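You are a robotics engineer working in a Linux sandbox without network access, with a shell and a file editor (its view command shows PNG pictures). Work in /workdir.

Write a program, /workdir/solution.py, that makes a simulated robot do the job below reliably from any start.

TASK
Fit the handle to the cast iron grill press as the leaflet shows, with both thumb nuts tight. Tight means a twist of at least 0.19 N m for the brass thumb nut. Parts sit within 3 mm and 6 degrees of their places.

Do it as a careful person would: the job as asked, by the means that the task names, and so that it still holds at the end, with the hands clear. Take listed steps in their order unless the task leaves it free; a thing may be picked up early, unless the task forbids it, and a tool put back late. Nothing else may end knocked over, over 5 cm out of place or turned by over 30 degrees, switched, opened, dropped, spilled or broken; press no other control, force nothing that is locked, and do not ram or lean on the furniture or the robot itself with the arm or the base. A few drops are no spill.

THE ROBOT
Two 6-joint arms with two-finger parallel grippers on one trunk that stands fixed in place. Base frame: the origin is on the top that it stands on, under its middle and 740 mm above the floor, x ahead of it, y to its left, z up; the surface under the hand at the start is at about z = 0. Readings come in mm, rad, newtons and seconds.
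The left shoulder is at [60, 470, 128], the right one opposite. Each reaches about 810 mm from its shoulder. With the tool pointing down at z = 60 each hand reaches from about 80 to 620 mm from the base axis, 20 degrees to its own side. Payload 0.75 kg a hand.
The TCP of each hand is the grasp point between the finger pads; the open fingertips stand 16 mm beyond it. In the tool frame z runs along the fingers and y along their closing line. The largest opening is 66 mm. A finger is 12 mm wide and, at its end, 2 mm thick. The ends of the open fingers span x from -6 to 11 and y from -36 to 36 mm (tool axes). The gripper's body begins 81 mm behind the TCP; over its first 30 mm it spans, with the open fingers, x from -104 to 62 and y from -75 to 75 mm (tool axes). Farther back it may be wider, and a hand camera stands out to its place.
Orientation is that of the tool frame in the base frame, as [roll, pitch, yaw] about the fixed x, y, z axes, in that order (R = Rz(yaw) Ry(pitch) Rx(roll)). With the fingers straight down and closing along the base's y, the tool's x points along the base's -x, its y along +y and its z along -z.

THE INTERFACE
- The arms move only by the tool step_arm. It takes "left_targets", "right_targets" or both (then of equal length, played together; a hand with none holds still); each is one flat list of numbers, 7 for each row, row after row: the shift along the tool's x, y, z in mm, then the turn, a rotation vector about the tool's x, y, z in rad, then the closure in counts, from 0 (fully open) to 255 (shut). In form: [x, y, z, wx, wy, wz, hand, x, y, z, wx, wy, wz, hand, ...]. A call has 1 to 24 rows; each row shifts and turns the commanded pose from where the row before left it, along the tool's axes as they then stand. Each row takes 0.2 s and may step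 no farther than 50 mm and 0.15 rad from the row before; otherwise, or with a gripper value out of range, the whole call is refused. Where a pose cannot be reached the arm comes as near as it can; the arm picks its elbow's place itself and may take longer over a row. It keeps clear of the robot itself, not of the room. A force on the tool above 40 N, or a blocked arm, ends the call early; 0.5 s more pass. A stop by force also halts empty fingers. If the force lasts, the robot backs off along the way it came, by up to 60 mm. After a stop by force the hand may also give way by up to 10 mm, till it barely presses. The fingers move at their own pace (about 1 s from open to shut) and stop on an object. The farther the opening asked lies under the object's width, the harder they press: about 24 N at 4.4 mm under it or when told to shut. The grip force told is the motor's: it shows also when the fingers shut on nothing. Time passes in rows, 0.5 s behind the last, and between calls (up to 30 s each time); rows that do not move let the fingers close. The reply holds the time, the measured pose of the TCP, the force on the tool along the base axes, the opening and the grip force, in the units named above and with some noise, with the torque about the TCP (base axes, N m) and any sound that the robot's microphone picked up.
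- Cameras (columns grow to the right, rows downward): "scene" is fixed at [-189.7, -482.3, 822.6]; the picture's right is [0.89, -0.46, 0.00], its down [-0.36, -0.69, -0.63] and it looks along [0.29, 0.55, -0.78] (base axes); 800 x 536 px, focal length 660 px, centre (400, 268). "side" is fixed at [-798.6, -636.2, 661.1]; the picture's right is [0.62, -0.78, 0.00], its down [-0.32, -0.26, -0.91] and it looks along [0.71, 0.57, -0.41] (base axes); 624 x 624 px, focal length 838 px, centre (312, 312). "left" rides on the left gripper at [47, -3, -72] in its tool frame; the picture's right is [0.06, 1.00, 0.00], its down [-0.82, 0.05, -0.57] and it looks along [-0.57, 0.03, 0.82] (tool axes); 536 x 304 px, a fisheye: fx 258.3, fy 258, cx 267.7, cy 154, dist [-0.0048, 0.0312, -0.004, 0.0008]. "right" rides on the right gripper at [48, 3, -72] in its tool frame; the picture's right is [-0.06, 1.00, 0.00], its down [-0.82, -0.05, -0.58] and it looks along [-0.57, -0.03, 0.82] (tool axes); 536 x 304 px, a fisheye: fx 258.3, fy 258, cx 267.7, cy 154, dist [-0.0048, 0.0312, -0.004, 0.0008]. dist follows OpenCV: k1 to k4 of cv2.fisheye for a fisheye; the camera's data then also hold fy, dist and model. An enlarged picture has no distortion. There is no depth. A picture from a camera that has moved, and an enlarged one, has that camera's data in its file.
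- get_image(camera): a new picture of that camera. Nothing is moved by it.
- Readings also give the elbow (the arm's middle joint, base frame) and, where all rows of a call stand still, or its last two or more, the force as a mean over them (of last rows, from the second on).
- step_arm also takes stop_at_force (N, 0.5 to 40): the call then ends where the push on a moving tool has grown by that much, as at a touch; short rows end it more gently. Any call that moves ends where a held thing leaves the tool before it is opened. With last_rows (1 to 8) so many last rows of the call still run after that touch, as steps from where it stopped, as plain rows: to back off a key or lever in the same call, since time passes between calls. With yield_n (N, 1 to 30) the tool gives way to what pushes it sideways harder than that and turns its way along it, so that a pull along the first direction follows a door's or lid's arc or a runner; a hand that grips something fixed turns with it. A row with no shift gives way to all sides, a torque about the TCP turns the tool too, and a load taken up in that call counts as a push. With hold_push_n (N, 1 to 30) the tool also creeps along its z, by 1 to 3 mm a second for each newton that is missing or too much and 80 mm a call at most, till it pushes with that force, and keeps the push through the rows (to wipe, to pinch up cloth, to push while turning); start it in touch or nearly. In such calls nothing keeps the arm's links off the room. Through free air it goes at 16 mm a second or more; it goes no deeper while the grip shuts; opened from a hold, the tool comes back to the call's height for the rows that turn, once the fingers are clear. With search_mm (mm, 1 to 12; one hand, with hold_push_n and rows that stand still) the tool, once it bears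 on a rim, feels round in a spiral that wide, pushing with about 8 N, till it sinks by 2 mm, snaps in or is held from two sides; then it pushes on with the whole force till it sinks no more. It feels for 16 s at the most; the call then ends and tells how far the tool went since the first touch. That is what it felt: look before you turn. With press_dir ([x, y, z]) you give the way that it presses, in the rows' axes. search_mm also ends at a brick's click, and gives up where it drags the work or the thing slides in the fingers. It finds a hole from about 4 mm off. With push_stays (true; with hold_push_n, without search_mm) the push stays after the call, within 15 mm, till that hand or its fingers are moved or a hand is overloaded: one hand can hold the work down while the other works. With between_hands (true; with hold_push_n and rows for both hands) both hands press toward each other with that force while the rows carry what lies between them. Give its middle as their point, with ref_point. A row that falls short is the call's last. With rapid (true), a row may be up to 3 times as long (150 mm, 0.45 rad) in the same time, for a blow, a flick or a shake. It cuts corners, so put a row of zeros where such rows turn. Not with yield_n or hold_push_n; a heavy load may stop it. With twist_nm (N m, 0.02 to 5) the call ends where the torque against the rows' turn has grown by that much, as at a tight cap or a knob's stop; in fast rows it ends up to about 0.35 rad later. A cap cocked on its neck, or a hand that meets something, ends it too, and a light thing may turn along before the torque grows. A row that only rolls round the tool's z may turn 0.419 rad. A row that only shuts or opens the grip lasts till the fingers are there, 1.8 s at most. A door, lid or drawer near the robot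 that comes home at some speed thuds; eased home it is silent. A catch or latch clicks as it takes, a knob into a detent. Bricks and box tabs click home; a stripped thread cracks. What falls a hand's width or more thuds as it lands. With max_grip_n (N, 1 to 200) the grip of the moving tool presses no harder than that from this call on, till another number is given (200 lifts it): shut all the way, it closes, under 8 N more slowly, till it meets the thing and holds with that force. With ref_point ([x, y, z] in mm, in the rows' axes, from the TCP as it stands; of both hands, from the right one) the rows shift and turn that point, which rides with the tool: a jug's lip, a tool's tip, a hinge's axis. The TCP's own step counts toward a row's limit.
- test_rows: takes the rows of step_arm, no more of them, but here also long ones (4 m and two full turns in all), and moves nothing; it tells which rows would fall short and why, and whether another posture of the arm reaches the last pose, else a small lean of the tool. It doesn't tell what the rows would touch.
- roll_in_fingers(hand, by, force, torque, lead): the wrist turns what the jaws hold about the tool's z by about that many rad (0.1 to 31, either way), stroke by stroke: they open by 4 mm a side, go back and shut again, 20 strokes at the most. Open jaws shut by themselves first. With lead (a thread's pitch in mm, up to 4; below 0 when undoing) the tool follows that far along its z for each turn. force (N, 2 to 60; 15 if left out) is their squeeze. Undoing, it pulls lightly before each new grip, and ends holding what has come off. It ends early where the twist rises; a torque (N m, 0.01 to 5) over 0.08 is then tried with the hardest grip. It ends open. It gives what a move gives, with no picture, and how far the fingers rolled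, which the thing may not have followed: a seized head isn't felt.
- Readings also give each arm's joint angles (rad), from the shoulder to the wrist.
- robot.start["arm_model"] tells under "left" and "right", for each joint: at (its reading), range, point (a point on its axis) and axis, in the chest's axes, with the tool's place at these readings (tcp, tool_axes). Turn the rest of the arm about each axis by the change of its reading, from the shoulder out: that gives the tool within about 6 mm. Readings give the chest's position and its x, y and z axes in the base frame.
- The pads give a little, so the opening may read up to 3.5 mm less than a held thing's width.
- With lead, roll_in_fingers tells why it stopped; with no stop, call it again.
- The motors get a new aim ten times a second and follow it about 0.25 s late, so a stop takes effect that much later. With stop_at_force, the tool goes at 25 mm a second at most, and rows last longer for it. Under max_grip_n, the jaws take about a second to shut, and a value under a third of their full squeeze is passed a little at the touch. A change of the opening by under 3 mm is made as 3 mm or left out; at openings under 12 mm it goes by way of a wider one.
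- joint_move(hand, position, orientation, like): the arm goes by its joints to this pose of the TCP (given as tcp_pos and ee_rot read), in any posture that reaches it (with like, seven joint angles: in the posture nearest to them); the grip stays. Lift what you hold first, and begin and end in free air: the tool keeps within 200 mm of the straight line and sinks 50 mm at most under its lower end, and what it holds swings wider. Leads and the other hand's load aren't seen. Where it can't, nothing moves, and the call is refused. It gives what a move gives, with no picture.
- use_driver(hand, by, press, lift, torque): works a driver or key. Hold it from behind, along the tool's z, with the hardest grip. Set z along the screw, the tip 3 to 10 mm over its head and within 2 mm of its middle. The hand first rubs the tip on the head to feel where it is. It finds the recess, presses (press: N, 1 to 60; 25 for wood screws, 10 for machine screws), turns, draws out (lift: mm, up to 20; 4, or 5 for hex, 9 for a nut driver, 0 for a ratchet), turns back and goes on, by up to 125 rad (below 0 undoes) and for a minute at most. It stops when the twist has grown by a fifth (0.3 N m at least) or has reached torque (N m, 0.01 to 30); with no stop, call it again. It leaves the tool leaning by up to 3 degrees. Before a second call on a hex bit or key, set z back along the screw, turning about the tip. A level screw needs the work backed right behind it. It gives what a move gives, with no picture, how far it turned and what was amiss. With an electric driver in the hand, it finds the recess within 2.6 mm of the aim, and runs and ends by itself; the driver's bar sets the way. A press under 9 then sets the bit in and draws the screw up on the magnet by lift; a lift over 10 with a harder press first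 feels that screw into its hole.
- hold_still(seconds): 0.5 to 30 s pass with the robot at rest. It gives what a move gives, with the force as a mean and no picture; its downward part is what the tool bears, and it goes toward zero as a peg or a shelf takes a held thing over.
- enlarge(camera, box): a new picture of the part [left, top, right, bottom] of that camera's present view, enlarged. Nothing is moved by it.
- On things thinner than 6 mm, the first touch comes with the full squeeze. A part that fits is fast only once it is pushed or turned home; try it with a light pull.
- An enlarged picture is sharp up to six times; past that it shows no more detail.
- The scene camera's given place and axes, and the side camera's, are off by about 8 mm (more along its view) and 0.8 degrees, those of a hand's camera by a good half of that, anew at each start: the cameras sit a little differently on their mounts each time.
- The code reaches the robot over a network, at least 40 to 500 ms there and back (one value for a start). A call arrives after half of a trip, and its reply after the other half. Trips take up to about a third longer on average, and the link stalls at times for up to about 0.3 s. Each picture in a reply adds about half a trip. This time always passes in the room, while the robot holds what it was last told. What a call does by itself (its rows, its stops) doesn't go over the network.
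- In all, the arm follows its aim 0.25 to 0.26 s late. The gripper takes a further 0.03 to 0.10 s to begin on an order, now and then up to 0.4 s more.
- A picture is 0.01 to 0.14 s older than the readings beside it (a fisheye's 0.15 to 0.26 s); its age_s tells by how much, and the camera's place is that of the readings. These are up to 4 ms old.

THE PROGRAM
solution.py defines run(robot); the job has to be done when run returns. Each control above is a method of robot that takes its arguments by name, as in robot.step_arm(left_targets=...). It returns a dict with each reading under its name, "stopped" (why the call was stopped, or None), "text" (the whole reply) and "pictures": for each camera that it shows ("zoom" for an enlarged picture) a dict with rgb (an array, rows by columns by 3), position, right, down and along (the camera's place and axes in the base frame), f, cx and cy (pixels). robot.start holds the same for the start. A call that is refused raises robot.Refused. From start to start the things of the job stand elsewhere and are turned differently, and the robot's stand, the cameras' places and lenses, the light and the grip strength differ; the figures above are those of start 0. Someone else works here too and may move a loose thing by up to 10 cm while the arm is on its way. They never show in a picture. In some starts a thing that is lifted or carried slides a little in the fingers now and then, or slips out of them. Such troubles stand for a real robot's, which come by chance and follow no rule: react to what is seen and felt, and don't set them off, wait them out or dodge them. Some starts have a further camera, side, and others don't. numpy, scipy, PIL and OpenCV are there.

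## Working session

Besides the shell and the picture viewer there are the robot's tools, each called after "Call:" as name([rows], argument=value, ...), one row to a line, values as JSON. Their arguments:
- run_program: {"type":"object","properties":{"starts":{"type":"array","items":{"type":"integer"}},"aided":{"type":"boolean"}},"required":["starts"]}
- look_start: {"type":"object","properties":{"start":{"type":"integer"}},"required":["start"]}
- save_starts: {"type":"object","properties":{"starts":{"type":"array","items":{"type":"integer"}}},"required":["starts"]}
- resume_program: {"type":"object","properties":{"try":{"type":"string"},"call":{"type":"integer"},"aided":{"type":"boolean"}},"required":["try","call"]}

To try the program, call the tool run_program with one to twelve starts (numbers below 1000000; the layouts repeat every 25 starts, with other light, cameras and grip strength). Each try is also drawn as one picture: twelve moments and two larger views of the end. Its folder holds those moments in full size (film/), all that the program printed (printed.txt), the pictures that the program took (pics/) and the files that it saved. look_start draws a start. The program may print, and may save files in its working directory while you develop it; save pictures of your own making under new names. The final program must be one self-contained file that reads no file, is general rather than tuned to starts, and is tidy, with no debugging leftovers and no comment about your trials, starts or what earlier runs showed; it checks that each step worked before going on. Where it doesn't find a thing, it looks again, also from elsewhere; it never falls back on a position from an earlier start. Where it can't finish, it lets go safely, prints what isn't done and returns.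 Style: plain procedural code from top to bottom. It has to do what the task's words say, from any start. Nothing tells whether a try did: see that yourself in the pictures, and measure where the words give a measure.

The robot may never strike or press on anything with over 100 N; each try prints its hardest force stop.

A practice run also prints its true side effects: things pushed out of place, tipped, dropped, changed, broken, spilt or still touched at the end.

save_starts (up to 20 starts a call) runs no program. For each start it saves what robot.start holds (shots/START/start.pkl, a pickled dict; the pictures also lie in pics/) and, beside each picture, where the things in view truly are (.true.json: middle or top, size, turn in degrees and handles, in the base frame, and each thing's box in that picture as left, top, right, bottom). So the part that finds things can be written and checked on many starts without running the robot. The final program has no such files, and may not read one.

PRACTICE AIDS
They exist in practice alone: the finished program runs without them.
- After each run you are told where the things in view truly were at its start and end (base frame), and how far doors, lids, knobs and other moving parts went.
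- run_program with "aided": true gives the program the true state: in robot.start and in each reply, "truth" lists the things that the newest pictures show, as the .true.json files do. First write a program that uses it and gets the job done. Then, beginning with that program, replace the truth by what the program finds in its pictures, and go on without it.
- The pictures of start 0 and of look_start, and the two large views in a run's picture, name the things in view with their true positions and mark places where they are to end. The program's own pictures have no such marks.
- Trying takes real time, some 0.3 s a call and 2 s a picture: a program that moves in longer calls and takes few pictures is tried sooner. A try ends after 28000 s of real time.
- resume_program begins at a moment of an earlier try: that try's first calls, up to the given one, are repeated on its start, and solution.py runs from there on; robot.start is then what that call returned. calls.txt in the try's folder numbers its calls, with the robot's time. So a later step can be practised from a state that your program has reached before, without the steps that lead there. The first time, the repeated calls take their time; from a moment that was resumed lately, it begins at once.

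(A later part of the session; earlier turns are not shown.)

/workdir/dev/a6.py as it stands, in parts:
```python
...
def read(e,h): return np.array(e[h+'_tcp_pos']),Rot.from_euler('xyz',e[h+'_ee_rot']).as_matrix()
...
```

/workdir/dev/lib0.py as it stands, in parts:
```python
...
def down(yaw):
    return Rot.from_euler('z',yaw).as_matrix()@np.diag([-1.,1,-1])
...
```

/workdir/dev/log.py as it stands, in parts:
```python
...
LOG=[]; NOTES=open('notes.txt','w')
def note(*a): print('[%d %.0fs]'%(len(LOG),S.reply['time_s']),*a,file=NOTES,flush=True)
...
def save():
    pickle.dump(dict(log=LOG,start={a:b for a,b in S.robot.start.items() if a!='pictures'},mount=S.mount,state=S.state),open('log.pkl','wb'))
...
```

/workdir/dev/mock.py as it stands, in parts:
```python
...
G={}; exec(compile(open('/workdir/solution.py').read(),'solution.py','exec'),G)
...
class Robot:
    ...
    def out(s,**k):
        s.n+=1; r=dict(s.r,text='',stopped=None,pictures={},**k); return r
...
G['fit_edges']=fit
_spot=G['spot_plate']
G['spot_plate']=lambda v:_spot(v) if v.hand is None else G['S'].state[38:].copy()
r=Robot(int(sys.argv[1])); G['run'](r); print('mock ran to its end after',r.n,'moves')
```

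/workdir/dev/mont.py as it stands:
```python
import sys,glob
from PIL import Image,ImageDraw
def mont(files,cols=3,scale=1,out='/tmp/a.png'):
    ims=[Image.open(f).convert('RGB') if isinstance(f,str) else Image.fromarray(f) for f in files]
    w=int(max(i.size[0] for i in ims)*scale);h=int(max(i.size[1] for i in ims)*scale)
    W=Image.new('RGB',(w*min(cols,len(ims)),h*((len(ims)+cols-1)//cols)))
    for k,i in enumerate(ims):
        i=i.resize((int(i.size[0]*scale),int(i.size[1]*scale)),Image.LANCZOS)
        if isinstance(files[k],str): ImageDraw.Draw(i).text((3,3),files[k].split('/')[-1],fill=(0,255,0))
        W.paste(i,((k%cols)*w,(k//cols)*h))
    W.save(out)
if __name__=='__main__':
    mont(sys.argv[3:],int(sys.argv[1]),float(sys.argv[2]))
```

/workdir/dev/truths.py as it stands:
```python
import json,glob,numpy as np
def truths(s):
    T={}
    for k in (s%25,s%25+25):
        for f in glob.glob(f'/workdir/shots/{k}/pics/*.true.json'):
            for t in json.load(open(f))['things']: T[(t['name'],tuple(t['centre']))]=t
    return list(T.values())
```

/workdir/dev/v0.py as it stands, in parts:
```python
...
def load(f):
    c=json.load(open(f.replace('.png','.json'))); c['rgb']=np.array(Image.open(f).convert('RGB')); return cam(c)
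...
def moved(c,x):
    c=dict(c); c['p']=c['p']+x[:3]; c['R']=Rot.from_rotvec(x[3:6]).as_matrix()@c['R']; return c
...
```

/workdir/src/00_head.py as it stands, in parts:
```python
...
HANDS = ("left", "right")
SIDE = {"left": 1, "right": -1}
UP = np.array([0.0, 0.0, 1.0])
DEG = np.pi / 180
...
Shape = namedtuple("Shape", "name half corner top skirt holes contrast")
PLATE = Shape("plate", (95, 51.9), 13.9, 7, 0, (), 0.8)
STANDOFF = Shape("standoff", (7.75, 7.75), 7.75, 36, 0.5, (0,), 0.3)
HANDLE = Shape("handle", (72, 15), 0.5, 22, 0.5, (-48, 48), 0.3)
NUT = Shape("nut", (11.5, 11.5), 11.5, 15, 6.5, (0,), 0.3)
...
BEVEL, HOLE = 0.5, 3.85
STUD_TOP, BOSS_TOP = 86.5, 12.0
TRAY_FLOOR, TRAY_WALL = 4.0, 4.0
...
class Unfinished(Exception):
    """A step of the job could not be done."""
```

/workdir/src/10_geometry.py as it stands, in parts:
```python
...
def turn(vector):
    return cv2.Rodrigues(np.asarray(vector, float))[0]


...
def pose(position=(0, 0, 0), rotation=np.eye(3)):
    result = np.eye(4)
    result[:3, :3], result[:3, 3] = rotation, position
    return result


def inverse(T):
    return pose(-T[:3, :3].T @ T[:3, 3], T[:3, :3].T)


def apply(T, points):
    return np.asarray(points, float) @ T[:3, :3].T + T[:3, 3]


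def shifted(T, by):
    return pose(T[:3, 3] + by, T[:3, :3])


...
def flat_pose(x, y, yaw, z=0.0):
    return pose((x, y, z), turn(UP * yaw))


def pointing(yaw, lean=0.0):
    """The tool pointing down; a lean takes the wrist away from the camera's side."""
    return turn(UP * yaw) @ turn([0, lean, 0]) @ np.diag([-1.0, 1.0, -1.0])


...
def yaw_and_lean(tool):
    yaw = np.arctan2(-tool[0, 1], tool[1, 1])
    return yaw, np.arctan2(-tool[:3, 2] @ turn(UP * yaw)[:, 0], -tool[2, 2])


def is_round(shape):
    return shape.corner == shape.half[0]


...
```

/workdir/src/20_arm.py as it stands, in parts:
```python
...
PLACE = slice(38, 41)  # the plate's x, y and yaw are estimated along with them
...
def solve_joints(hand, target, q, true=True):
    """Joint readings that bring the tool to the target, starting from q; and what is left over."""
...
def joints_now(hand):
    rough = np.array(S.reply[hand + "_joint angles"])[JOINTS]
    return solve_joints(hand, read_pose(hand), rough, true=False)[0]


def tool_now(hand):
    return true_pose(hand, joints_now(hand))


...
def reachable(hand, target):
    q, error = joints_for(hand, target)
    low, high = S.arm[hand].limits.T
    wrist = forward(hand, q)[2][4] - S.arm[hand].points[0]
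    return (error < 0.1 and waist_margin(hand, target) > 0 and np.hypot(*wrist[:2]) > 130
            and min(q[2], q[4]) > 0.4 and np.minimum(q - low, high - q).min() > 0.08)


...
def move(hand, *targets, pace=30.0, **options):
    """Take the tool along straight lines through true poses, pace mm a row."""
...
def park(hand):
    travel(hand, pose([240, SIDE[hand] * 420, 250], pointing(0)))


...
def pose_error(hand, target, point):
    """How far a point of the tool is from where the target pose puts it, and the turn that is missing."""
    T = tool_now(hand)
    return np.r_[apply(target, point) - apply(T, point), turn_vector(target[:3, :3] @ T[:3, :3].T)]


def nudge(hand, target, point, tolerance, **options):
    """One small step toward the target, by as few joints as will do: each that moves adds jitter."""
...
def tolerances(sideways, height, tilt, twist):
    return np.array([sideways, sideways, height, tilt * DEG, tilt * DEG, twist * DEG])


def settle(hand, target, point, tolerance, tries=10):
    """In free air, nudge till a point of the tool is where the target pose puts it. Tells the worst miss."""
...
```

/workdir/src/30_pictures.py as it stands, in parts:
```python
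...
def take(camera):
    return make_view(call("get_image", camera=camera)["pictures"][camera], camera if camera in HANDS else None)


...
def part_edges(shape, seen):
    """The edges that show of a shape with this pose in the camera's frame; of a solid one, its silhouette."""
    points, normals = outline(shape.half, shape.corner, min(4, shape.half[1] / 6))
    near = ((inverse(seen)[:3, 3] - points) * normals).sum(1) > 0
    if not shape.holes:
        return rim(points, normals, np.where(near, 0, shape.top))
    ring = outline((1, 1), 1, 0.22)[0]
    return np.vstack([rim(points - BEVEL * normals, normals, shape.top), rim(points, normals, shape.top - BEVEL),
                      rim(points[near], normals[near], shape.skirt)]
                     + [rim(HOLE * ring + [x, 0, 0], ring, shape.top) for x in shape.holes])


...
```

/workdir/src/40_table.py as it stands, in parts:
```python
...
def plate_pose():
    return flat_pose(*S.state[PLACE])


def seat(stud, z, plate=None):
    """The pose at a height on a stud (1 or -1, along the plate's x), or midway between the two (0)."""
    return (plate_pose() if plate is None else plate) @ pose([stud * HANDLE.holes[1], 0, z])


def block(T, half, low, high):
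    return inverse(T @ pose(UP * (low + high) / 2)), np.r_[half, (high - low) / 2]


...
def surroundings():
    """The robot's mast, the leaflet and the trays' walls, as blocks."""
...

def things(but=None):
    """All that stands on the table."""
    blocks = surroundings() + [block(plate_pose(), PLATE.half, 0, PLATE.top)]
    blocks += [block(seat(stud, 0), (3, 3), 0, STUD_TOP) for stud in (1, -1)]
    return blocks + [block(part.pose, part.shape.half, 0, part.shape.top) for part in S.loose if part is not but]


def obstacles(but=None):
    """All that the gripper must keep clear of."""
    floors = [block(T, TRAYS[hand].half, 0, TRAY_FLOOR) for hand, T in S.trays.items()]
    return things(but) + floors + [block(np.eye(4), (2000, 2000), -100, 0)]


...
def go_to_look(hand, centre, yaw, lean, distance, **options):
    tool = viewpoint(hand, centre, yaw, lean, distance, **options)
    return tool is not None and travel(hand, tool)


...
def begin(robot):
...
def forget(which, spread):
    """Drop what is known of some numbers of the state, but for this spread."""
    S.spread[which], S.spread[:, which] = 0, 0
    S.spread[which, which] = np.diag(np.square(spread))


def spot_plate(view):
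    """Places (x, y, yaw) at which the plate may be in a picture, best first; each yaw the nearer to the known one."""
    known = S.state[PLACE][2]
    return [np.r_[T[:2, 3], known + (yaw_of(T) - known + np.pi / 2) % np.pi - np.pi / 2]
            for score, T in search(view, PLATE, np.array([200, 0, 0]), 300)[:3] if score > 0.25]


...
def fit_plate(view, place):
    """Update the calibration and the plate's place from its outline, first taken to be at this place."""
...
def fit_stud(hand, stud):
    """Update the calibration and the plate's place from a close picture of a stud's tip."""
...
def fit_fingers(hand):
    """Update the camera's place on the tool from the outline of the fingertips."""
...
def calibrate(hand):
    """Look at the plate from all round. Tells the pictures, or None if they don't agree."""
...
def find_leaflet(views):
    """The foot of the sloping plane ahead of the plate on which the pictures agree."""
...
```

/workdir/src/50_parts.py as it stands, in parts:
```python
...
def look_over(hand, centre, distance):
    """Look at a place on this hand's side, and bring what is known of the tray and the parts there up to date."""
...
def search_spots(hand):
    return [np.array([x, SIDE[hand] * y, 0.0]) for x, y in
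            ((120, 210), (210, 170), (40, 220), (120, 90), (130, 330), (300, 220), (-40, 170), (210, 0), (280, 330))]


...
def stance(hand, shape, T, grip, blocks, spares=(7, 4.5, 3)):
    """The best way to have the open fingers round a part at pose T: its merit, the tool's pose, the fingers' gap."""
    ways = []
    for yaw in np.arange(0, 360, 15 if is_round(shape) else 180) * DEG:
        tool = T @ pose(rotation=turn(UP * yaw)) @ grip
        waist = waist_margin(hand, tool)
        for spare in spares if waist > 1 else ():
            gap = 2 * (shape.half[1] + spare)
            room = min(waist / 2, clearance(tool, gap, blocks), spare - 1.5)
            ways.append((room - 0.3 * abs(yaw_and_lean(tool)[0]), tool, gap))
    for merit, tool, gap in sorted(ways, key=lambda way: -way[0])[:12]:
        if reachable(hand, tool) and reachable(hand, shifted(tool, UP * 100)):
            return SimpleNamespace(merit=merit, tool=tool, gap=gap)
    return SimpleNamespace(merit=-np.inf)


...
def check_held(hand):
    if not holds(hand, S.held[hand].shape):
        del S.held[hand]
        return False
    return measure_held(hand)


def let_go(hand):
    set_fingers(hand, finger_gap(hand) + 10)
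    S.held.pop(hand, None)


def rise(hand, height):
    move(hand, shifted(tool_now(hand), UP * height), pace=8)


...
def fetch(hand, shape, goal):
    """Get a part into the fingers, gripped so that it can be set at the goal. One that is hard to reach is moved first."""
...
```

```bash
cd /workdir && python3 - <<'E'
s=open('src/00_head.py').read()
s=s.replace('PLATE = Shape("plate", (95, 51.9), 13.9, 7, 0, (), 0.8)','PLATE = Shape("plate", (95, 51.9), 13.9, 9.7, 2.7, (), 0.8)').replace('STUD_TOP, BOSS_TOP = 86.5, 12.0','STUD_TOP, BOSS_TOP = 87.0, 12.0')
open('src/00_head.py','w').write(s)
s=open('src/30_pictures.py').read()
s=s.replace('np.where(near, 0, shape.top)','np.where(near, shape.skirt, shape.top)')
open('src/30_pictures.py','w').write(s)
s=open('src/50_parts.py').read()
s=s.replace('''        tool = T @ pose(rotation=turn(UP * yaw)) @ grip
''','''        tool = T @ flat_pose(0, 0, yaw) @ grip
''').replace('''            ways.append((room - 0.3 * abs(yaw_and_lean(tool)[0]), tool, gap))
    for merit, tool, gap in sorted(ways, key=lambda way: -way[0])[:12]:
        if reachable(hand, tool) and reachable(hand, shifted(tool, UP * 100)):
            return SimpleNamespace(merit=merit, tool=tool, gap=gap)
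    return SimpleNamespace(merit=-np.inf)''','''            ways.append(SimpleNamespace(merit=room - 0.3 * abs(yaw_and_lean(tool)[0]), tool=tool, gap=gap, yaw=yaw))
    for way in sorted(ways, key=lambda way: -way.merit)[:12]:
        if reachable(hand, way.tool) and reachable(hand, shifted(way.tool, UP * 100)):
            return way
    return SimpleNamespace(merit=-np.inf)''').replace("its merit, the tool's pose, the fingers' gap.","merit, tool pose, gap, the part's extra yaw.")
open('src/50_parts.py','w').write(s)
s=open('src/40_table.py').read()
s=s.replace('''def things(but=None):
    """All that stands on the table."""
    blocks = surroundings() + [block(plate_pose(), PLATE.half, 0, PLATE.top)]
    blocks += [block(seat(stud, 0), (3, 3), 0, STUD_TOP) for stud in (1, -1)]''','''def things(but=None):
    """All that stands on the table."""
    blocks = surroundings() + [block(plate_pose(), PLATE.half, 0, PLATE.top)]
    blocks += [block(seat(stud, 0), (2, 2), 0, STUD_TOP) for stud in (1, -1)]''')
open('src/40_table.py','w').write(s)
E
cat > src/70_job.py <<'E'
# ---------------------------------------------------------------- the job

def find_plate(hand):
    """Look for the plate from farther off, wherever it now is."""
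    for yaw, distance in ((10, 330), (-50, 330), (60, 380)):
        forget(PLACE, (100, 100, 1))
        go_to_look(hand, plate_pose()[:3, 3], SIDE[hand] * yaw * DEG, 20 * DEG, distance)
        view = take(hand)
        if any(fit_plate(view, place) for place in spot_plate(view)):
            return
    raise Unfinished("the plate was not found again")


def sight(hand, studs, yaw, lean, asides):
    """Measure the plate and these studs' tips from just above them. False if the plate has been moved."""
    forget(PLACE, (2, 2, 1 * DEG))
    for stud in studs:
        go_to_look(hand, seat(stud, STUD_TOP)[:3, 3], yaw, lean, 150, ahead=12, asides=asides)
        if not (fit_plate(take(hand), S.state[PLACE]) and fit_stud(hand, stud)):
            find_plate(hand)
            return False
    return True


def bring_over(hand, stud, z):
    """Bring the held part just above its stud or studs. Tells the tool's pose for a height of the part."""
    part = S.held[hand]
    for _ in range(3):
        way = stance(hand, part.shape, seat(stud, z), inverse(part.pose), obstacles(), (4.5,))
        note("over", way.merit)
        if way.merit < -2:
            return None
        if sight(hand, (stud,) if stud else (1, -1), *yaw_and_lean(way.tool), (0, 12, -12) if stud else (15, -15)):
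            break
    else:
        return None
    if not check_held(hand):
        return None

    def tool(height):
        return seat(stud, height) @ flat_pose(0, 0, way.yaw) @ inverse(part.pose)

    move(hand, tool(STUD_TOP + 20), tool(STUD_TOP + 8), pace=10)
    miss = settle(hand, tool(STUD_TOP + 3), part.pose[:3, 3], fine(part.shape))
    note("settled", miss, pose_error(hand, tool(STUD_TOP + 3), part.pose[:3, 3]) * [1, 1, 1, 57, 57, 57])
    return tool


def fine(shape):
    return tolerances(0.35, 1.2, 0.6, 3 if is_round(shape) else 0.35)


def lower(hand, tool, z):
    """Lower the held part from above the studs to this height. False if it doesn't go down."""
    part = S.held[hand]
    point = part.pose[:3, 3]
    nudge(hand, tool(STUD_TOP - 6), point, fine(part.shape))
    note("entered", pose_error(hand, tool(STUD_TOP - 6), point) * [1, 1, 1, 57, 57, 57], S.reply[hand + "_force"])
    if pose_error(hand, tool(STUD_TOP - 6), point)[2] < -3:
        return False
    move(hand, tool(z), pace=4)
    note("lowered", pose_error(hand, tool(z), point) * [1, 1, 1, 57, 57, 57], S.reply[hand + "_force"])
    return pose_error(hand, tool(z), point)[2] > -5


def mount(hand, shape, stud, z):
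    """Set a part over a stud, or over both, to rest at this height."""
    for _ in range(5):
        if hand not in S.held:
            fetch(hand, shape, seat(stud, z))
        tool = bring_over(hand, stud, z)
        if tool and lower(hand, tool, z):
            let_go(hand)
            rise(hand, STUD_TOP + 25 - z)
            return
        if tool:
            move(hand, tool(STUD_TOP + 20), pace=5)
    raise Unfinished(f"the {shape.name} did not go on")


def prepare():
    for hand in HANDS:
        park(hand)
    S.state[PLACE] = spot_plate(take("scene"))[0]
    forget(PLACE, (20, 20, 0.1))
    for hand in HANDS[::-1]:
        views = calibrate(hand)
        S.leaflet = find_leaflet(views)
        fit_fingers(hand)
        for spot in search_spots(hand)[:3]:
            look_over(hand, spot, 330)
        park(hand)

E
cat >> dev/log.py <<'E'
def checkpoint(name):
    note('CHECKPOINT',name,'call',len(LOG)+N0[0])
    pickle.dump({k:([dict(shape=tuple(p.shape),rest={a:b for a,b in vars(p).items() if a!='shape'}) for p in v] if k=='loose' else {h:dict(shape=tuple(p.shape),rest={a:b for a,b in vars(p).items() if a!='shape'}) for h,p in v.items()} if k=='held' else v) for k,v in vars(S).items() if k not in('robot','reply')}|dict(n=len(LOG)+N0[0]),open('ck_%s.pkl'%name,'wb'))
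N0=[0]
def restore(robot,path):
    d=pickle.load(open(path,'rb')); N0[0]=d.pop('n'); sh={tuple(s):s for s in (STANDOFF,HANDLE,NUT)}
    mk=lambda p:SimpleNamespace(shape=[s for s in (STANDOFF,HANDLE,NUT) if s.name==p['shape'][0]][0],**p['rest'])
    d['loose']=[mk(p) for p in d['loose']]; d['held']={h:mk(p) for h,p in d['held'].items()}
    vars(S).update(d); S.robot=robot; S.reply=robot.start
E
cat > dev/e8.py <<'E'
def run(robot):
    import traceback
    begin(robot)
    try:
        prepare(); checkpoint('prep')
        for k,(shape,stud,z) in enumerate(((STANDOFF,1,12),(STANDOFF,-1,12),(HANDLE,0,48))):
            mount('left',shape,stud,z); take('left'); checkpoint('m%d'%k)
        park('left')
        fetch('right',NUT,seat(1,70)); checkpoint('nut')
        tool=bring_over('right',1,70); checkpoint('over')
    except Exception: note(traceback.format_exc()); print(traceback.format_exc()[-400:])
    save()
E
python3 - <<'E'
s=open('/workdir/dev/mock.py').read()
a=s.index("_spot=G['spot_plate']")
s=s[:a]+'''_spot=G['spot_plate']
G['spot_plate']=lambda v:_spot(v) if v.hand is None else [G['S'].state[38:].copy()]
TR=truths(int(sys.argv[1])); used=[]
def search(view,shape,centre,half,_s=G['search']):
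    if view.hand is None: return _s(view,shape,centre,half)
    S=G['S']; out=[]
    if shape.name=='tray': return [(0.9,G['flat_pose'](*t['centre'][:2],np.radians(t['yaw']))) for t in TR if 'tray' in t['name'] and t['size'][0]==2*shape.half[0]]
    if shape.name not in used:
        used.append(shape.name); seen=[]
        for t in TR:
            if shape.name in t['name'] and 'tray' not in t['name']: out.append((0.9,G['flat_pose'](*t['centre'][:2],np.radians(t['yaw']))))
        return out
    return [(0.9,p.pose) for p in S.loose if p.shape is shape]
G['search']=search
def leaflet(views):
    L=[t for t in TR if 'leaflet' in t['name']][0]; b=np.radians(L['yaw']+90)
    return G['flat_pose'](L['centre'][0]-96.5/np.cos(b),L['centre'][1],b)
G['find_leaflet']=leaflet
G['holds']=lambda h,s:True
r=Robot(int(sys.argv[1])); G['run'](r); print('mock ran to its end after',r.n,'moves')
'''
open('/workdir/dev/mock.py','w').write(s)
E
dev/mk.sh dev/e8.py && time timeout 300 python3 dev/mock.py 1 && grep -v plate /tmp/mock/notes.txt | cut -c1-220
```

```text
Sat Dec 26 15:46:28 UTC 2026
mock ran to its end after 146 moves
[30 0s] fingers right 1 99 0 [0. 0. 0.] [0. 0. 0.]
[33 0s] look right [ 120. -210.] [('nut', [77.0, -226.0, 4.0], 1.9), ('nut', [122.0, -273.0, 4.0], 1.9)] 2 [ 135. -265.]
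[36 0s] look right [ 210. -170.] [('nut', [77.0, -226.0, 4.0], 1.9), ('nut', [122.0, -273.0, 4.0], 1.9)] 2 [ 135. -265.]
[39 0s] look right [  40. -220.] [('nut', [77.0, -226.0, 4.0], 1.9), ('nut', [122.0, -273.0, 4.0], 1.9)] 2 [ 135. -265.]
[66 0s] fingers left 1 99 0 [0. 0. 0.] [0. 0. 0.]
[69 0s] look left [120. 210.] [('handle', [128.0, 215.0, 4.0], 1.9), ('standoff', [127.0, 126.0, 4.0], 1.9), ('standoff', [230.0, 111.0, 0.0], 1.9)] 5 [135. 185.]
[72 0s] look left [210. 170.] [('handle', [128.0, 215.0, 4.0], 1.9), ('standoff', [127.0, 126.0, 4.0], 1.9), ('standoff', [230.0, 111.0, 0.0], 1.9)] 5 [135. 185.]
[75 0s] look left [ 40. 220.] [('handle', [128.0, 215.0, 4.0], 1.9), ('standoff', [127.0, 126.0, 4.0], 1.9), ('standoff', [230.0, 111.0, 0.0], 1.9)] 5 [135. 185.]
[77 0s] CHECKPOINT prep call 77
[80 0s] look left [127. 126.] [('handle', [128.0, 215.0, 4.0], 1.9), ('standoff', [127.0, 126.0, 4.0], 1.9), ('standoff', [230.0, 111.0, 0.0], 1.9)] 5 [135. 185.]
[84 0s] pick standoff 3.6 [-2. 12.] 29.5 1 [0. 0. 0.]
[86 0s]   down True [ 0. -0. -0.  0.  0. -0.]
[89 0s] held 1 99 0 0 [0. 0. 0. 0. 0. 0.] 0.0
[89 0s] over 2.9931704652313367
[94 0s] stud 1 True 1 99 0 [0. 0. 0.]
[95 0s] held 1 99 0 0 [0. 0. 0. 0. 0. 0.] 0.0
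[97 0s] settled 0.810182141722864 [ 0.13 -0.25 -0.33 -0.17 -0.22  1.69]
[98 0s] entered [-0.1  -0.19 -0.04 -0.03  0.    0.34] [1.3, -1.4, 0.9]
[99 0s] lowered [ 0. -0.  0.  0.  0. -0.] [1.3, -1.4, 0.9]
[102 0s] CHECKPOINT m0 call 102
[105 0s] look left [230. 111.] [('handle', [128.0, 215.0, 4.0], 1.9), ('standoff', [230.0, 111.0, 0.0], 1.9)] 4 [135. 185.]
[110 0s] pick standoff 3.7 [178.   6.] 29.5 1 [0. 0. 0.]
[112 0s]   down True [ 0. -0.  0.  0.  0.  0.]
[115 0s] held 1 99 0 0 [0. 0. 0. 0. 0. 0.] 0.0
[115 0s] over 2.928289718428918
[121 0s] stud -1 True 1 99 0 [0. 0. 0.]
[122 0s] held 1 99 0 0 [0. 0. 0. 0. 0. 0.] 0.0
[124 0s] settled 0.8526708616963431 [ 0.08 -0.29 -0.35 -0.36 -0.1   0.95]
[125 0s] entered [ 0.11 -0.07 -0.07 -0.52 -0.18  1.45] [1.3, -1.4, 0.9]
[126 0s] lowered [ 0.   -0.01  0.    0.    0.   -0.  ] [1.3, -1.4, 0.9]
[129 0s] CHECKPOINT m1 call 129
[132 0s] look left [128. 215.] [('handle', [128.0, 215.0, 4.0], 1.9)] 3 [135. 185.]
[136 0s] pick handle 3.3 [-11.   6.] 44 1 [0. 0. 0.]
[138 0s]   down True [ 0. -0.  0. -0. -0. -0.]
[141 0s] held 1 99 0 0 [0. 0. 0. 0. 0. 0.] 0.0
[141 0s] over 2.5355906367301944
[146 0s] stud 1 True 1 99 0 [0. 0. 0.]
[150 0s] stud -1 True 1 99 0 [0. 0. 0.]
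[151 0s] held 1 99 0 0 [0. 0. 0. 0. 0. 0.] 0.0
[153 0s] settled 0.911531892305199 [ 0.08 -0.31 -0.45 -0.49 -0.13 -0.  ]
[154 0s] entered [-0.04 -0.17 -0.04 -0.02  0.01 -0.07] [1.3, -1.4, 0.9]
[155 0s] lowered [ 0. -0.  0. -0. -0. -0.] [1.3, -1.4, 0.9]
[158 0s] CHECKPOINT m2 call 158
[163 0s] look right [  77. -226.] [('nut', [77.0, -226.0, 4.0], 1.9), ('nut', [122.0, -273.0, 4.0], 1.9)] 2 [ 135. -265.]
[163 0s] stage [ 170. -240.    4.] 3.435250740130769
[168 0s] pick nut 3.4 [-6. 16.] 37.0 1 [0. 0. 0.]
[170 0s]   down True [ 0.  0. -0. -0.  0.  0.]
[173 0s] held 1 99 0 0 [0. 0. 0. 0. 0. 0.] 0.0
[183 0s] look right [ 170. -240.] [('nut', [122.0, -273.0, 4.0], 1.9), ('nut', [170.0, -240.0, 4.0], 1.9)] 2 [ 135. -265.]
[188 0s] pick nut 2.5 [-6.  0.] 37.0 1 [0. 0. 0.]
[190 0s]   down True [ 0.  0.  0. -0.  0. -0.]
[193 0s] held 1 99 0 0 [0. 0. 0. 0. 0. 0.] 0.0
[193 0s] CHECKPOINT nut call 193
[193 0s] over 1.5042472143595897
[198 0s] stud 1 True 1 99 0 [0. 0. 0.]
[199 0s] held 1 99 0 0 [0. 0. 0. 0. 0. 0.] 0.0
[201 0s] settled 0.906495531399411 [ 0.08  0.31 -0.46  0.5  -0.13 -0.  ]
[201 0s] CHECKPOINT over call 201
real	0m16.220s
user	0m16.154s
sys	0m0.260s
```

Call:
run_program(starts=[1,12], aided=true)

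```text
start 1: the program ran to its end; ended at 353 s after 170 calls; force stops 0; side effects: gp post0 is still touched; picture: runs/014_start1/film.png
truly, at the start (base frame, mm): grill press plate middle [193.0, -34.0, 44.0], turned -93.0 degrees; wooden press handle middle [128.0, 215.0, 15.0], turned 169.0 degrees; steel standoff middle [127.0, 126.0, 22.0], turned 118.0 degrees; steel standoff middle [230.0, 111.0, 18.0], turned -17.0 degrees; brass thumb nut middle [77.0, -226.0, 12.0], turned -66.0 degrees; brass thumb nut middle [122.0, -273.0, 12.0], turned 89.0 degrees; grill press leaflet middle [381.0, 2.0, 133.0], turned -87.0 degrees; press nut tray middle [135.0, -265.0, 7.0], turned -90.0 degrees; press handle tray middle [135.0, 185.0, 7.0], turned -90.0 degrees
truly, at the end (base frame, mm): grill press plate middle [193.0, -34.0, 44.0], turned -93.0 degrees; wooden press handle middle [128.0, 215.0, 15.0], turned 169.0 degrees; steel standoff middle [197.0, 14.0, 122.0], turned 48.0 degrees; steel standoff middle [230.0, 111.0, 18.0], turned -17.0 degrees; brass thumb nut middle [77.0, -226.0, 12.0], turned -66.0 degrees; brass thumb nut middle [122.0, -273.0, 12.0], turned 89.0 degrees; grill press leaflet middle [381.0, 2.0, 133.0], turned -87.0 degrees; press handle tray middle [135.0, 185.0, 7.0], turned -90.0 degrees; press nut tray middle [135.0, -265.0, 7.0], turned -90.0 degrees
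Traceback (most recent call last):
  File "solution.py", line 1185, in run
    mount('left',shape,stud,z); take('left'); checkpoint('m%d'%k)
    ~~~~~^^^^^^^^^^^^^^^^^^^^^
  File "solution.py", line 1128, in mount
    raise Unfinished(f"the {shape.name} did not go on")
<run_path>.Unfinished: the standoff did not go on

start 12: the program ran to its end; ended at 331 s after 164 calls; force stops 0; side effects: gp post1 is still touched; picture: runs/014_start12/film.png
truly, at the start (base frame, mm): grill press plate middle [208.0, -57.0, 44.0], turned -71.0 degrees; wooden press handle middle [206.0, 188.0, 15.0], turned -86.0 degrees; steel standoff middle [278.0, 163.0, 18.0], turned 174.0 degrees; steel standoff middle [143.0, 100.0, 22.0], turned -176.0 degrees; brass thumb nut middle [204.0, -217.0, 12.0], turned -179.0 degrees; brass thumb nut middle [127.0, -264.0, 12.0], turned -128.0 degrees; grill press leaflet middle [439.0, -43.0, 133.0], turned -89.0 degrees; press handle tray middle [171.0, 185.0, 7.0], turned -86.0 degrees; press nut tray middle [182.0, -268.0, 7.0], turned -95.0 degrees
truly, at the end (base frame, mm): grill press plate middle [208.0, -55.0, 44.0], turned -71.0 degrees; wooden press handle middle [206.0, 188.0, 15.0], turned -86.0 degrees; steel standoff middle [278.0, 163.0, 18.0], turned 174.0 degrees; steel standoff middle [223.0, -100.0, 125.0], turned -116.0 degrees; brass thumb nut middle [204.0, -217.0, 12.0], turned -179.0 degrees; brass thumb nut middle [127.0, -264.0, 12.0], turned -128.0 degrees; grill press leaflet middle [439.0, -43.0, 133.0], turned -89.0 degrees; press nut tray middle [182.0, -268.0, 7.0], turned -95.0 degrees; press handle tray middle [171.0, 185.0, 7.0], turned -86.0 degrees
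Traceback (most recent call last):
  File "solution.py", line 1185, in run
    mount('left',shape,stud,z); take('left'); checkpoint('m%d'%k)
    ~~~~~^^^^^^^^^^^^^^^^^^^^^
  File "solution.py", line 1128, in mount
    raise Unfinished(f"the {shape.name} did not go on")
<run_path>.Unfinished: the standoff did not go on
```

```bash
cd /workdir; for s in 1 12; do sed -n '/CHECKPOINT prep/,$p' runs/014_start$s/notes.txt | grep -v '^ \|^Trace' | cut -c1-170 | head -32; done
```

```text
[79 178s] CHECKPOINT prep call 79
[82 183s] look left [122.75 126.82] [('handle', [123.6, 215.2, 4.4], 1.46), ('standoff', [123.3, 126.6, 4.0], 1.85), ('standoff', [226.7, 112.8, 0.3], 1.61)] 5 [130.95 18
[87 192s] pick standoff 3.3 [-0. 12.] 29.5 0.9 [-0.47 -0.51  2.38]
[90 198s]   down True [-0.43  0.26  0.59  0.    0.    0.  ]
[93 202s] held 0.98 113 0 0 [-0.34 -0.1   0.11  0.29 -0.24  0.  ] 14.8
[93 202s] over 2.6735824914277853
[97 210s] plate left True 1.0 63 0.2 [-0.89 -0.17  0.07 -0.3   2.61 -1.93] [ 2.53 -2.45 -4.69] [192.06 -32.15] 87.64
[98 210s] stud 1 True 0.85 68 0.6 [ 0.19 -0.27 -0.09]
[99 210s] held 0.92 105 0 0 [ 0.05 -0.08  0.6   0.05  0.01 -0.  ] 14.8
[108 226s] settled 1.7169929740697754 [ 0.07 -0.01  2.06  0.16  0.28  0.97]
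[109 228s] entered [ 0.8  -0.77 -1.08 -0.27 -0.15  2.43] [-1.0, 5.6, -2.6]
[110 233s] lowered [ 0.01  0.23 -5.07  0.15 -0.04 -0.09] [-0.5, -0.3, 5.5]
[111 238s] over 2.6734934053043053
[114 241s] plate left True 0.98 61 0.1 [-0.87 -0.1   0.04 -0.34  2.67 -1.91] [ 2.36 -2.55 -5.16] [192.05 -31.92] 87.65
[115 241s] stud 1 True 0.88 70 0.6 [-0.12 -0.04 -0.11]
[116 241s] held 0.94 107 0 0 [-0.1   0.06  0.82 -0.08 -0.23 -0.  ] 14.8
[123 255s] settled 1.0274376047420193 [-0.08 -0.35  0.39  0.14  0.01  1.24]
[124 257s] entered [ 0.34 -0.76  0.53 -0.95 -0.11  0.19] [-1.5, 3.1, -2.7]
[125 262s] lowered [ 0.3  -0.1  -5.65 -0.   -0.06  0.17] [0.7, 0.7, 3.3]
[126 267s] over 2.6738150290187255
[129 270s] plate left True 1.0 61 0.1 [-0.88 -0.07  0.03 -0.32  2.69 -1.91] [ 2.33 -2.5  -5.27] [191.95 -31.84] 87.61
[130 270s] stud 1 True 0.89 71 0.4 [ 0.08 -0.07 -0.04]
[131 270s] held 0.94 107 0 0 [ 0.03 -0.04  0.04  0.05 -0.04  0.  ] 14.6
[136 281s] settled 1.0614528419823819 [-0.08  0.15 -0.21 -0.57 -0.27 -0.12]
[137 284s] entered [ 0.74 -0.73  0.69 -0.57 -0.27 -0.17] [-1.1, 6.7, -3.1]
[138 288s] lowered [-0.05  0.23 -5.56  0.06 -0.03  0.16] [-0.8, -0.7, 7.1]
[139 293s] over 2.6732956243052537
[142 296s] plate left True 1.0 63 0.1 [-0.87 -0.05  0.02 -0.33  2.7  -1.91] [ 2.3  -2.52 -5.35] [192.01 -31.67] 87.62
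[143 296s] stud 1 True 0.84 67 0.0 [ 0.01 -0.01 -0.01]
[144 296s] held 0.96 109 0 0 [ 0.01 -0.03  0.14  0.05  0.2  -0.  ] 14.6
[149 308s] settled 1.3646549778018042 [ 0.    0.48  1.28 -0.48 -0.05  0.72]
[150 309s] entered [ 0.59 -0.54  0.15 -0.53 -0.22  1.11] [0.5, -1.0, -0.5]
[79 174s] CHECKPOINT prep call 79
[82 178s] look left [142.13  97.76] [('standoff', [143.5, 98.0, 3.9], 1.88)] 4 [171.07 183.06]
[87 188s] pick standoff 3.3 [ 0. 12.] 29.5 0.88 [-0.21  0.07  2.09]
[91 195s]   down True [-0.65  0.17  0.83 -0.    0.    0.  ]
[94 199s] held 0.97 112 0 0 [ 0.02 -0.44  0.31  0.36  0.18 -0.  ] 14.4
[94 199s] over 2.664390910399806
[98 206s] plate left True 1.0 71 0.2 [-1.25 -0.32 -0.3   2.14  1.05  0.92] [ 3.95  1.12 -4.25] [210.27 -57.39] -70.91
[99 206s] stud 1 True 0.92 74 0.3 [-0.12  0.15  0.04]
[100 206s] held 0.95 109 0 0 [-0.02  0.02  0.33  0.06 -0.09  0.  ] 14.4
[111 225s] settled 3.922785506331141 [ 0.51 -1.27  1.61 -0.46 -0.12  0.15]
[112 227s] entered [ 0.02 -0.81  0.9  -0.4  -0.02  0.35] [-3.9, 10.3, -3.8]
[113 232s] lowered [-0.91 -0.02 -5.92  0.13 -0.   -0.26] [2.4, -5.1, 7.5]
[114 237s] over 2.664433937216248
[117 239s] plate left True 1.0 70 0.6 [-1.21 -0.25 -0.36  2.06  1.06  0.93] [ 4.11  1.18 -4.37] [209.96 -56.62] -70.91
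[118 239s] stud 1 True 0.9 72 0.4 [-0.01  0.13 -0.03]
[119 239s] held 0.97 112 0 0 [-0.07 -0.04  0.08  0.11 -0.33  0.  ] 14.4
[125 251s] settled 1.4801790218311994 [ 0.07 -0.51  1.6  -0.67  0.12  0.09]
[126 253s] entered [-0.47 -0.11  3.28 -0.2   0.08 -1.1 ] [0.2, 3.3, -4.1]
[127 257s] lowered [-1.57  0.9  -5.68  0.57  0.22 -0.06] [-1.1, 4.3, 1.4]
[128 262s] over 2.6643868945763796
[131 265s] plate left True 1.0 71 0.2 [-1.2  -0.23 -0.38  2.05  1.07  0.94] [ 4.18  1.17 -4.42] [210.06 -56.21] -70.94
[132 265s] stud 1 True 0.91 73 0.2 [-0.02  0.04 -0.03]
[133 265s] held 0.99 114 0 0 [-0.17 -0.07  0.21  0.24 -0.45  0.  ] 14.4
[136 272s] settled 1.1148353610775072 [ 0.02 -0.39  1.06 -0.55 -0.01 -0.83]
[137 274s] entered [-0.33  0.49 -0.56 -0.41 -0.02 -0.67] [-2.8, 8.1, -4.4]
[138 279s] lowered [-1.41  1.33 -5.91  0.46  0.11 -0.25] [2.3, -6.1, 5.5]
[139 284s] over 2.6644695490915287
[142 286s] plate left True 1.0 70 0.1 [-1.2  -0.22 -0.39  2.04  1.08  0.94] [ 4.2   1.17 -4.43] [209.98 -56.01] -70.89
[143 286s] stud 1 True 0.91 72 0.4 [ 0.07 -0.02 -0.06]
[144 286s] held 0.96 110 0 0 [-0.02 -0.06 -0.16  0.08 -0.39  0.  ] 14.4
[147 294s] settled 0.9487029129245631 [ 0.21 -0.13  0.76 -0.53  0.19 -0.22]
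[148 296s] entered [-0.3   0.68 -0.86 -0.35  0.28 -0.09] [1.0, -5.7, 0.3]
```

```bash
cd /workdir/dev; cat > c7.py <<'E'
from off import *
for run in ('014_start1','014_start12'):
    V=views(run); L=S.L['log']
    for e in L[79:]:
        t=[t for t in e['r'].get('truth',[]) if 'standoff' in t['name'] and t['centre'][2]>23]
        if t:
            S.reply=e['last']; S.state=e['state']; T=tool_now('left'); R=pointing(0,12*DEG); g=pose([0,0,27]-R@[3,0,6],R)
            print(e['n'],e['name'],t[0]['centre'],t[0]['foot_top_z'],apply(T@inverse(g),[0,0,18]))
E
timeout 550 python3 c7.py | head -40; cat ../start0/pics/000_scene.json | head -c 600; python3 - <<'E'
import json,glob
d=json.load(open('/workdir/shots/0/pics/000_scene.true.json')); print(d.keys()); print({k:v for k,v in d.items() if k!='things'})
E
```

```text
92 step_arm [128.0, 125.0, 78.0] [60.0, 96.0] [123.69 124.57  79.66]
93 enlarge [128.0, 125.0, 78.0] [60.0, 96.0] [123.69 124.57  79.66]
94 step_arm [128.0, 125.0, 129.0] [111.0, 147.0] [123.48 125.29 130.96]
95 joint_move [128.0, 125.0, 129.0] [111.0, 147.0] [123.88 124.44 130.94]
96 step_arm [214.0, -8.0, 132.0] [113.0, 150.0] [211.68  -5.8  133.8 ]
97 get_image [214.0, -8.0, 132.0] [113.0, 150.0] [211.68  -5.8  133.8 ]
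98 enlarge [214.0, -8.0, 132.0] [113.0, 150.0] [211.99  -5.57 133.57]
99 enlarge [214.0, -8.0, 132.0] [114.0, 150.0] [211.91  -5.61 133.11]
100 step_arm [196.0, 14.0, 104.0] [86.0, 122.0] [193.56  16.45 105.07]
101 step_arm [196.0, 13.0, 104.0] [86.0, 122.0] [194.03  15.2  105.18]
102 step_arm [196.0, 14.0, 103.0] [85.0, 121.0] [193.98  16.31 104.52]
103 step_arm [196.0, 14.0, 102.0] [84.0, 120.0] [193.94  15.51 103.1 ]
104 step_arm [196.0, 15.0, 105.0] [86.0, 123.0] [194.18  16.73 105.99]
105 step_arm [197.0, 14.0, 105.0] [87.0, 123.0] [194.78  15.86 106.12]
106 step_arm [197.0, 14.0, 105.0] [87.0, 123.0] [194.68  16.19 106.25]
107 step_arm [195.0, 15.0, 104.0] [86.0, 122.0] [193.32  16.68 105.18]
108 step_arm [196.0, 14.0, 104.0] [86.0, 122.0] [194.    15.97 105.23]
109 step_arm [196.0, 15.0, 98.0] [80.0, 116.0] [193.39  16.6   99.38]
110 step_arm [196.0, 14.0, 34.0] [16.0, 52.0] [194.16  15.74  34.36]
111 step_arm [195.0, 15.0, 123.0] [105.0, 141.0] [193.44  17.27 122.96]
112 joint_move [196.0, 15.0, 123.0] [105.0, 141.0] [193.65  16.53 123.42]
113 step_arm [215.0, -9.0, 135.0] [117.0, 153.0] [213.2   -6.58 135.63]
114 get_image [215.0, -9.0, 135.0] [117.0, 153.0] [213.2   -6.58 135.63]
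115 enlarge [215.0, -9.0, 135.0] [117.0, 153.0] [213.17  -6.56 135.67]
116 enlarge [215.0, -9.0, 135.0] [117.0, 153.0] [213.22  -6.56 135.49]
117 step_arm [195.0, 16.0, 105.0] [87.0, 123.0] [193.29  17.73 105.23]
118 step_arm [196.0, 13.0, 104.0] [86.0, 123.0] [194.29  15.19 104.74]
119 step_arm [196.0, 14.0, 102.0] [84.0, 120.0] [193.98  16.23 102.1 ]
120 step_arm [196.0, 14.0, 105.0] [87.0, 123.0] [194.3   16.48 104.92]
121 step_arm [196.0, 14.0, 106.0] [88.0, 124.0] [193.73  16.67 106.2 ]
122 step_arm [196.0, 14.0, 106.0] [88.0, 124.0] [193.83  16.57 106.21]
123 step_arm [196.0, 14.0, 106.0] [88.0, 124.0] [194.15  16.25 106.08]
124 step_arm [196.0, 14.0, 97.0] [79.0, 115.0] [193.77  16.34  96.93]
125 step_arm [195.0, 14.0, 34.0] [16.0, 52.0] [193.8   15.96  34.12]
126 step_arm [196.0, 15.0, 122.0] [104.0, 140.0] [193.47  16.71 121.86]
127 joint_move [195.0, 15.0, 123.0] [105.0, 141.0] [193.45  16.93 122.99]
128 step_arm [214.0, -10.0, 135.0] [117.0, 153.0] [212.72  -7.35 135.11]
129 get_image [214.0, -9.0, 135.0] [117.0, 153.0] [212.72  -7.35 135.11]
130 enlarge [214.0, -9.0, 135.0] [117.0, 153.0] [212.73  -7.36 135.06]
131 enlarge [214.0, -9.0, 135.0] [117.0, 153.0] [212.71  -7.37 134.98]
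{"position": [-189.7, -482.3, 822.6], "right": [0.8855, -0.4646, 0.0], "down": [-0.3622, -0.6905, -0.6261], "along": [0.2909, 0.5545, -0.7797], "f": 659.5, "cx": 400.0, "cy": 268.0, "age_s": 0.121}dict_keys(['time_s', 'things'])
{'time_s': 0.0}Exception ignored on flushing sys.stdout:
BrokenPipeError: [Errno 32] Broken pipe
```

```bash
cd /workdir/dev; cat > c8.py <<'E'
from off import *
for run,rng in (('014_start1',(99,109)),('014_start12',(100,112))):
    V=views(run); L=S.L['log']; prev=None
    for e in L[rng[0]:rng[1]]:
        S.reply=e['r']; q=joints_now('left'); c=solve_joints('left',e['cmd']['left'],q,true=False)[0]
        rows=np.reshape(e['args']['left_targets'],(-1,7)); T=e['cmd']['left']; cs=[]
        for r in rows[::-1][:2]:
            T=T@inverse(pose(r[:3],turn(r[3:6]))); cs.append(solve_joints('left',T,q,true=False)[0])
        if prev is not None: print(e['n'],len(rows),'want',(c-pc+pc-pq-(pc-pq)*0)*0+(c-pq)/DEG,'lead',(cs[0]-c)/DEG,'got',(q-pq)/DEG,'lag',(c-q)/DEG)
        prev=1; pq=q; pc=c
E
timeout 550 python3 c8.py
```

```text
101 3 want [-0.   -1.12 -0.51 -0.    0.01 -2.49] lead [-0.   -0.61  0.   -0.   -0.   -0.35] got [-0.01 -0.02 -0.05  0.01 -0.31 -2.38] lag [ 0.01 -1.1  -0.46 -0.01  0.32 -0.11]
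102 3 want [-0.   -1.09 -0.51 -0.22  0.01  3.06] lead [ 0.   -0.64  0.   -0.1  -0.    0.36] got [ 0.01 -0.11  0.34 -0.12 -0.07  2.98] lag [-0.01 -0.98 -0.85 -0.1   0.08  0.08]
103 3 want [-0.   -1.26 -0.51 -0.02  0.01 -1.07] lead [-0.   -0.66  0.   -0.   -0.   -0.37] got [ 0.06  0.13  0.03 -0.04 -0.26 -1.08] lag [-0.06 -1.39 -0.54  0.02  0.27  0.02]
104 4 want [-0.   -1.51 -0.51 -0.02  0.19 -0.88] lead [-0.   -0.71  0.   -0.    0.17 -0.37] got [ 0.   -0.35  0.05 -0.16  0.28 -0.85] lag [-0.   -1.16 -0.56  0.13 -0.09 -0.04]
105 3 want [-0.   -1.23 -0.51 -0.02 -0.26  1.22] lead [ 0.   -0.72  0.    0.   -0.16  0.37] got [-0.04 -0.03 -0.02 -0.01 -0.25  1.26] lag [ 0.04 -1.2  -0.49 -0.02 -0.01 -0.04]
106 3 want [-0.   -1.09 -0.51  0.15 -0.01  0.26] lead [-0.    0.   -0.    0.11  0.    0.37] got [ 0.02  0.03 -0.06 -0.06  0.16  0.19] lag [-0.02 -1.12 -0.45  0.21 -0.17  0.07]
107 3 want [-0.   -1.22 -0.51  0.26 -0.01 -0.82] lead [-0.   -0.74  0.    0.13 -0.   -0.38] got [ 0.02 -0.08  0.37  0.28 -0.17 -0.87] lag [-0.02 -1.14 -0.88 -0.02  0.15  0.05]
108 3 want [-0.   -1.38 -0.51 -0.11 -0.24  0.02] lead [ 0.   -0.74  0.   -0.13 -0.16 -0.  ] got [ 0.   -0.35  0.51 -0.12 -0.77 -0.02] lag [-0.   -1.02 -1.01  0.01  0.53  0.04]
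109 5 want [-0.   -0.32 -0.51  0.02  0.11 -1.5 ] lead [ 0.    0.73 -0.    0.    0.   -0.37] got [ 0.06  0.5   0.34 -0.02 -0.24 -1.44] lag [-0.06 -0.82 -0.85  0.04  0.36 -0.06]
102 3 want [-0.   -0.97 -0.5   0.07  0.03  1.18] lead [-0.   -0.61  0.01 -0.   -0.    0.35] got [ 0.01  0.02  0.53  0.01 -0.55  1.19] lag [-0.01 -0.99 -1.03  0.06  0.58 -0.01]
103 4 want [-0.   -1.34 -0.5   0.07  0.35 -1.47] lead [-0.   -0.64  0.01 -0.    0.19 -0.35] got [-0.05 -0.09  0.31  0.08 -0.11 -1.32] lag [ 0.05 -1.24 -0.81 -0.    0.47 -0.16]
104 4 want [-0.   -1.5  -0.5   0.07  0.32 -0.05] lead [-0.   -0.68  0.01 -0.    0.23 -0.  ] got [ 0.02 -0.52  0.84 -0.08 -0.4  -0.01] lag [-0.02 -0.98 -1.34  0.15  0.72 -0.04]
105 4 want [-0.   -1.43 -0.51  0.07  0.27 -0.05] lead [-0.   -0.68  0.01 -0.   -0.   -0.  ] got [ 0.   -0.01  0.03  0.   -0.02 -0.  ] lag [-0.   -1.43 -0.53  0.07  0.29 -0.04]
106 4 want [-0.   -1.56 -0.5   0.07  0.27 -0.05] lead [-0.   -0.73  0.01 -0.   -0.   -0.  ] got [-0.    0.02 -0.11 -0.    0.09  0.01] lag [ 0.   -1.58 -0.4   0.07  0.17 -0.06]
107 4 want [-0.   -1.65 -0.51  0.07  0.27 -0.05] lead [-0.   -0.78  0.01  0.   -0.   -0.  ] got [ 0.01  0.02 -0.39 -0.    0.36  0.04] lag [-0.01 -1.68 -0.12  0.08 -0.1  -0.09]
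108 3 want [-0.   -1.58 -0.5   0.07  0.11  0.44] lead [ 0.   -0.82 -0.01 -0.   -0.28  0.37] got [ 0.01 -0.33  0.47 -0.01 -0.36  0.57] lag [-0.01 -1.25 -0.97  0.08  0.48 -0.13]
109 3 want [-0.   -1.3  -0.73  0.07  0.32 -0.07] lead [-0.   -0.   -0.54  0.   -0.   -0.  ] got [-0.01 -0.07 -0.46  0.01  0.53 -0.01] lag [ 0.01 -1.22 -0.27  0.06 -0.22 -0.06]
110 3 want [-0.   -1.17 -0.45  0.07 -0.02 -0.07] lead [ 0.    0.82 -0.   -0.   -0.26  0.  ] got [ 0.02  0.18  0.   -0.01  0.22  0.05] lag [-0.02 -1.35 -0.45  0.08 -0.23 -0.11]
111 3 want [-0.   -1.31 -0.45  0.07 -0.36 -0.65] lead [ 0.    0.   -0.    0.   -0.32 -0.36] got [-0.02  0.08  0.01  0.07 -0.23 -0.7 ] lag [ 0.02 -1.39 -0.46  0.01 -0.14  0.06]
112 5 want [-0.   -1.31  0.98  0.07 -1.46 -0.52] lead [ 0.    0.    0.51 -0.   -0.35 -0.35] got [-0.02 -0.22  2.01 -0.02 -1.83 -0.48] lag [ 0.02 -1.09 -1.03  0.09  0.37 -0.04]
```

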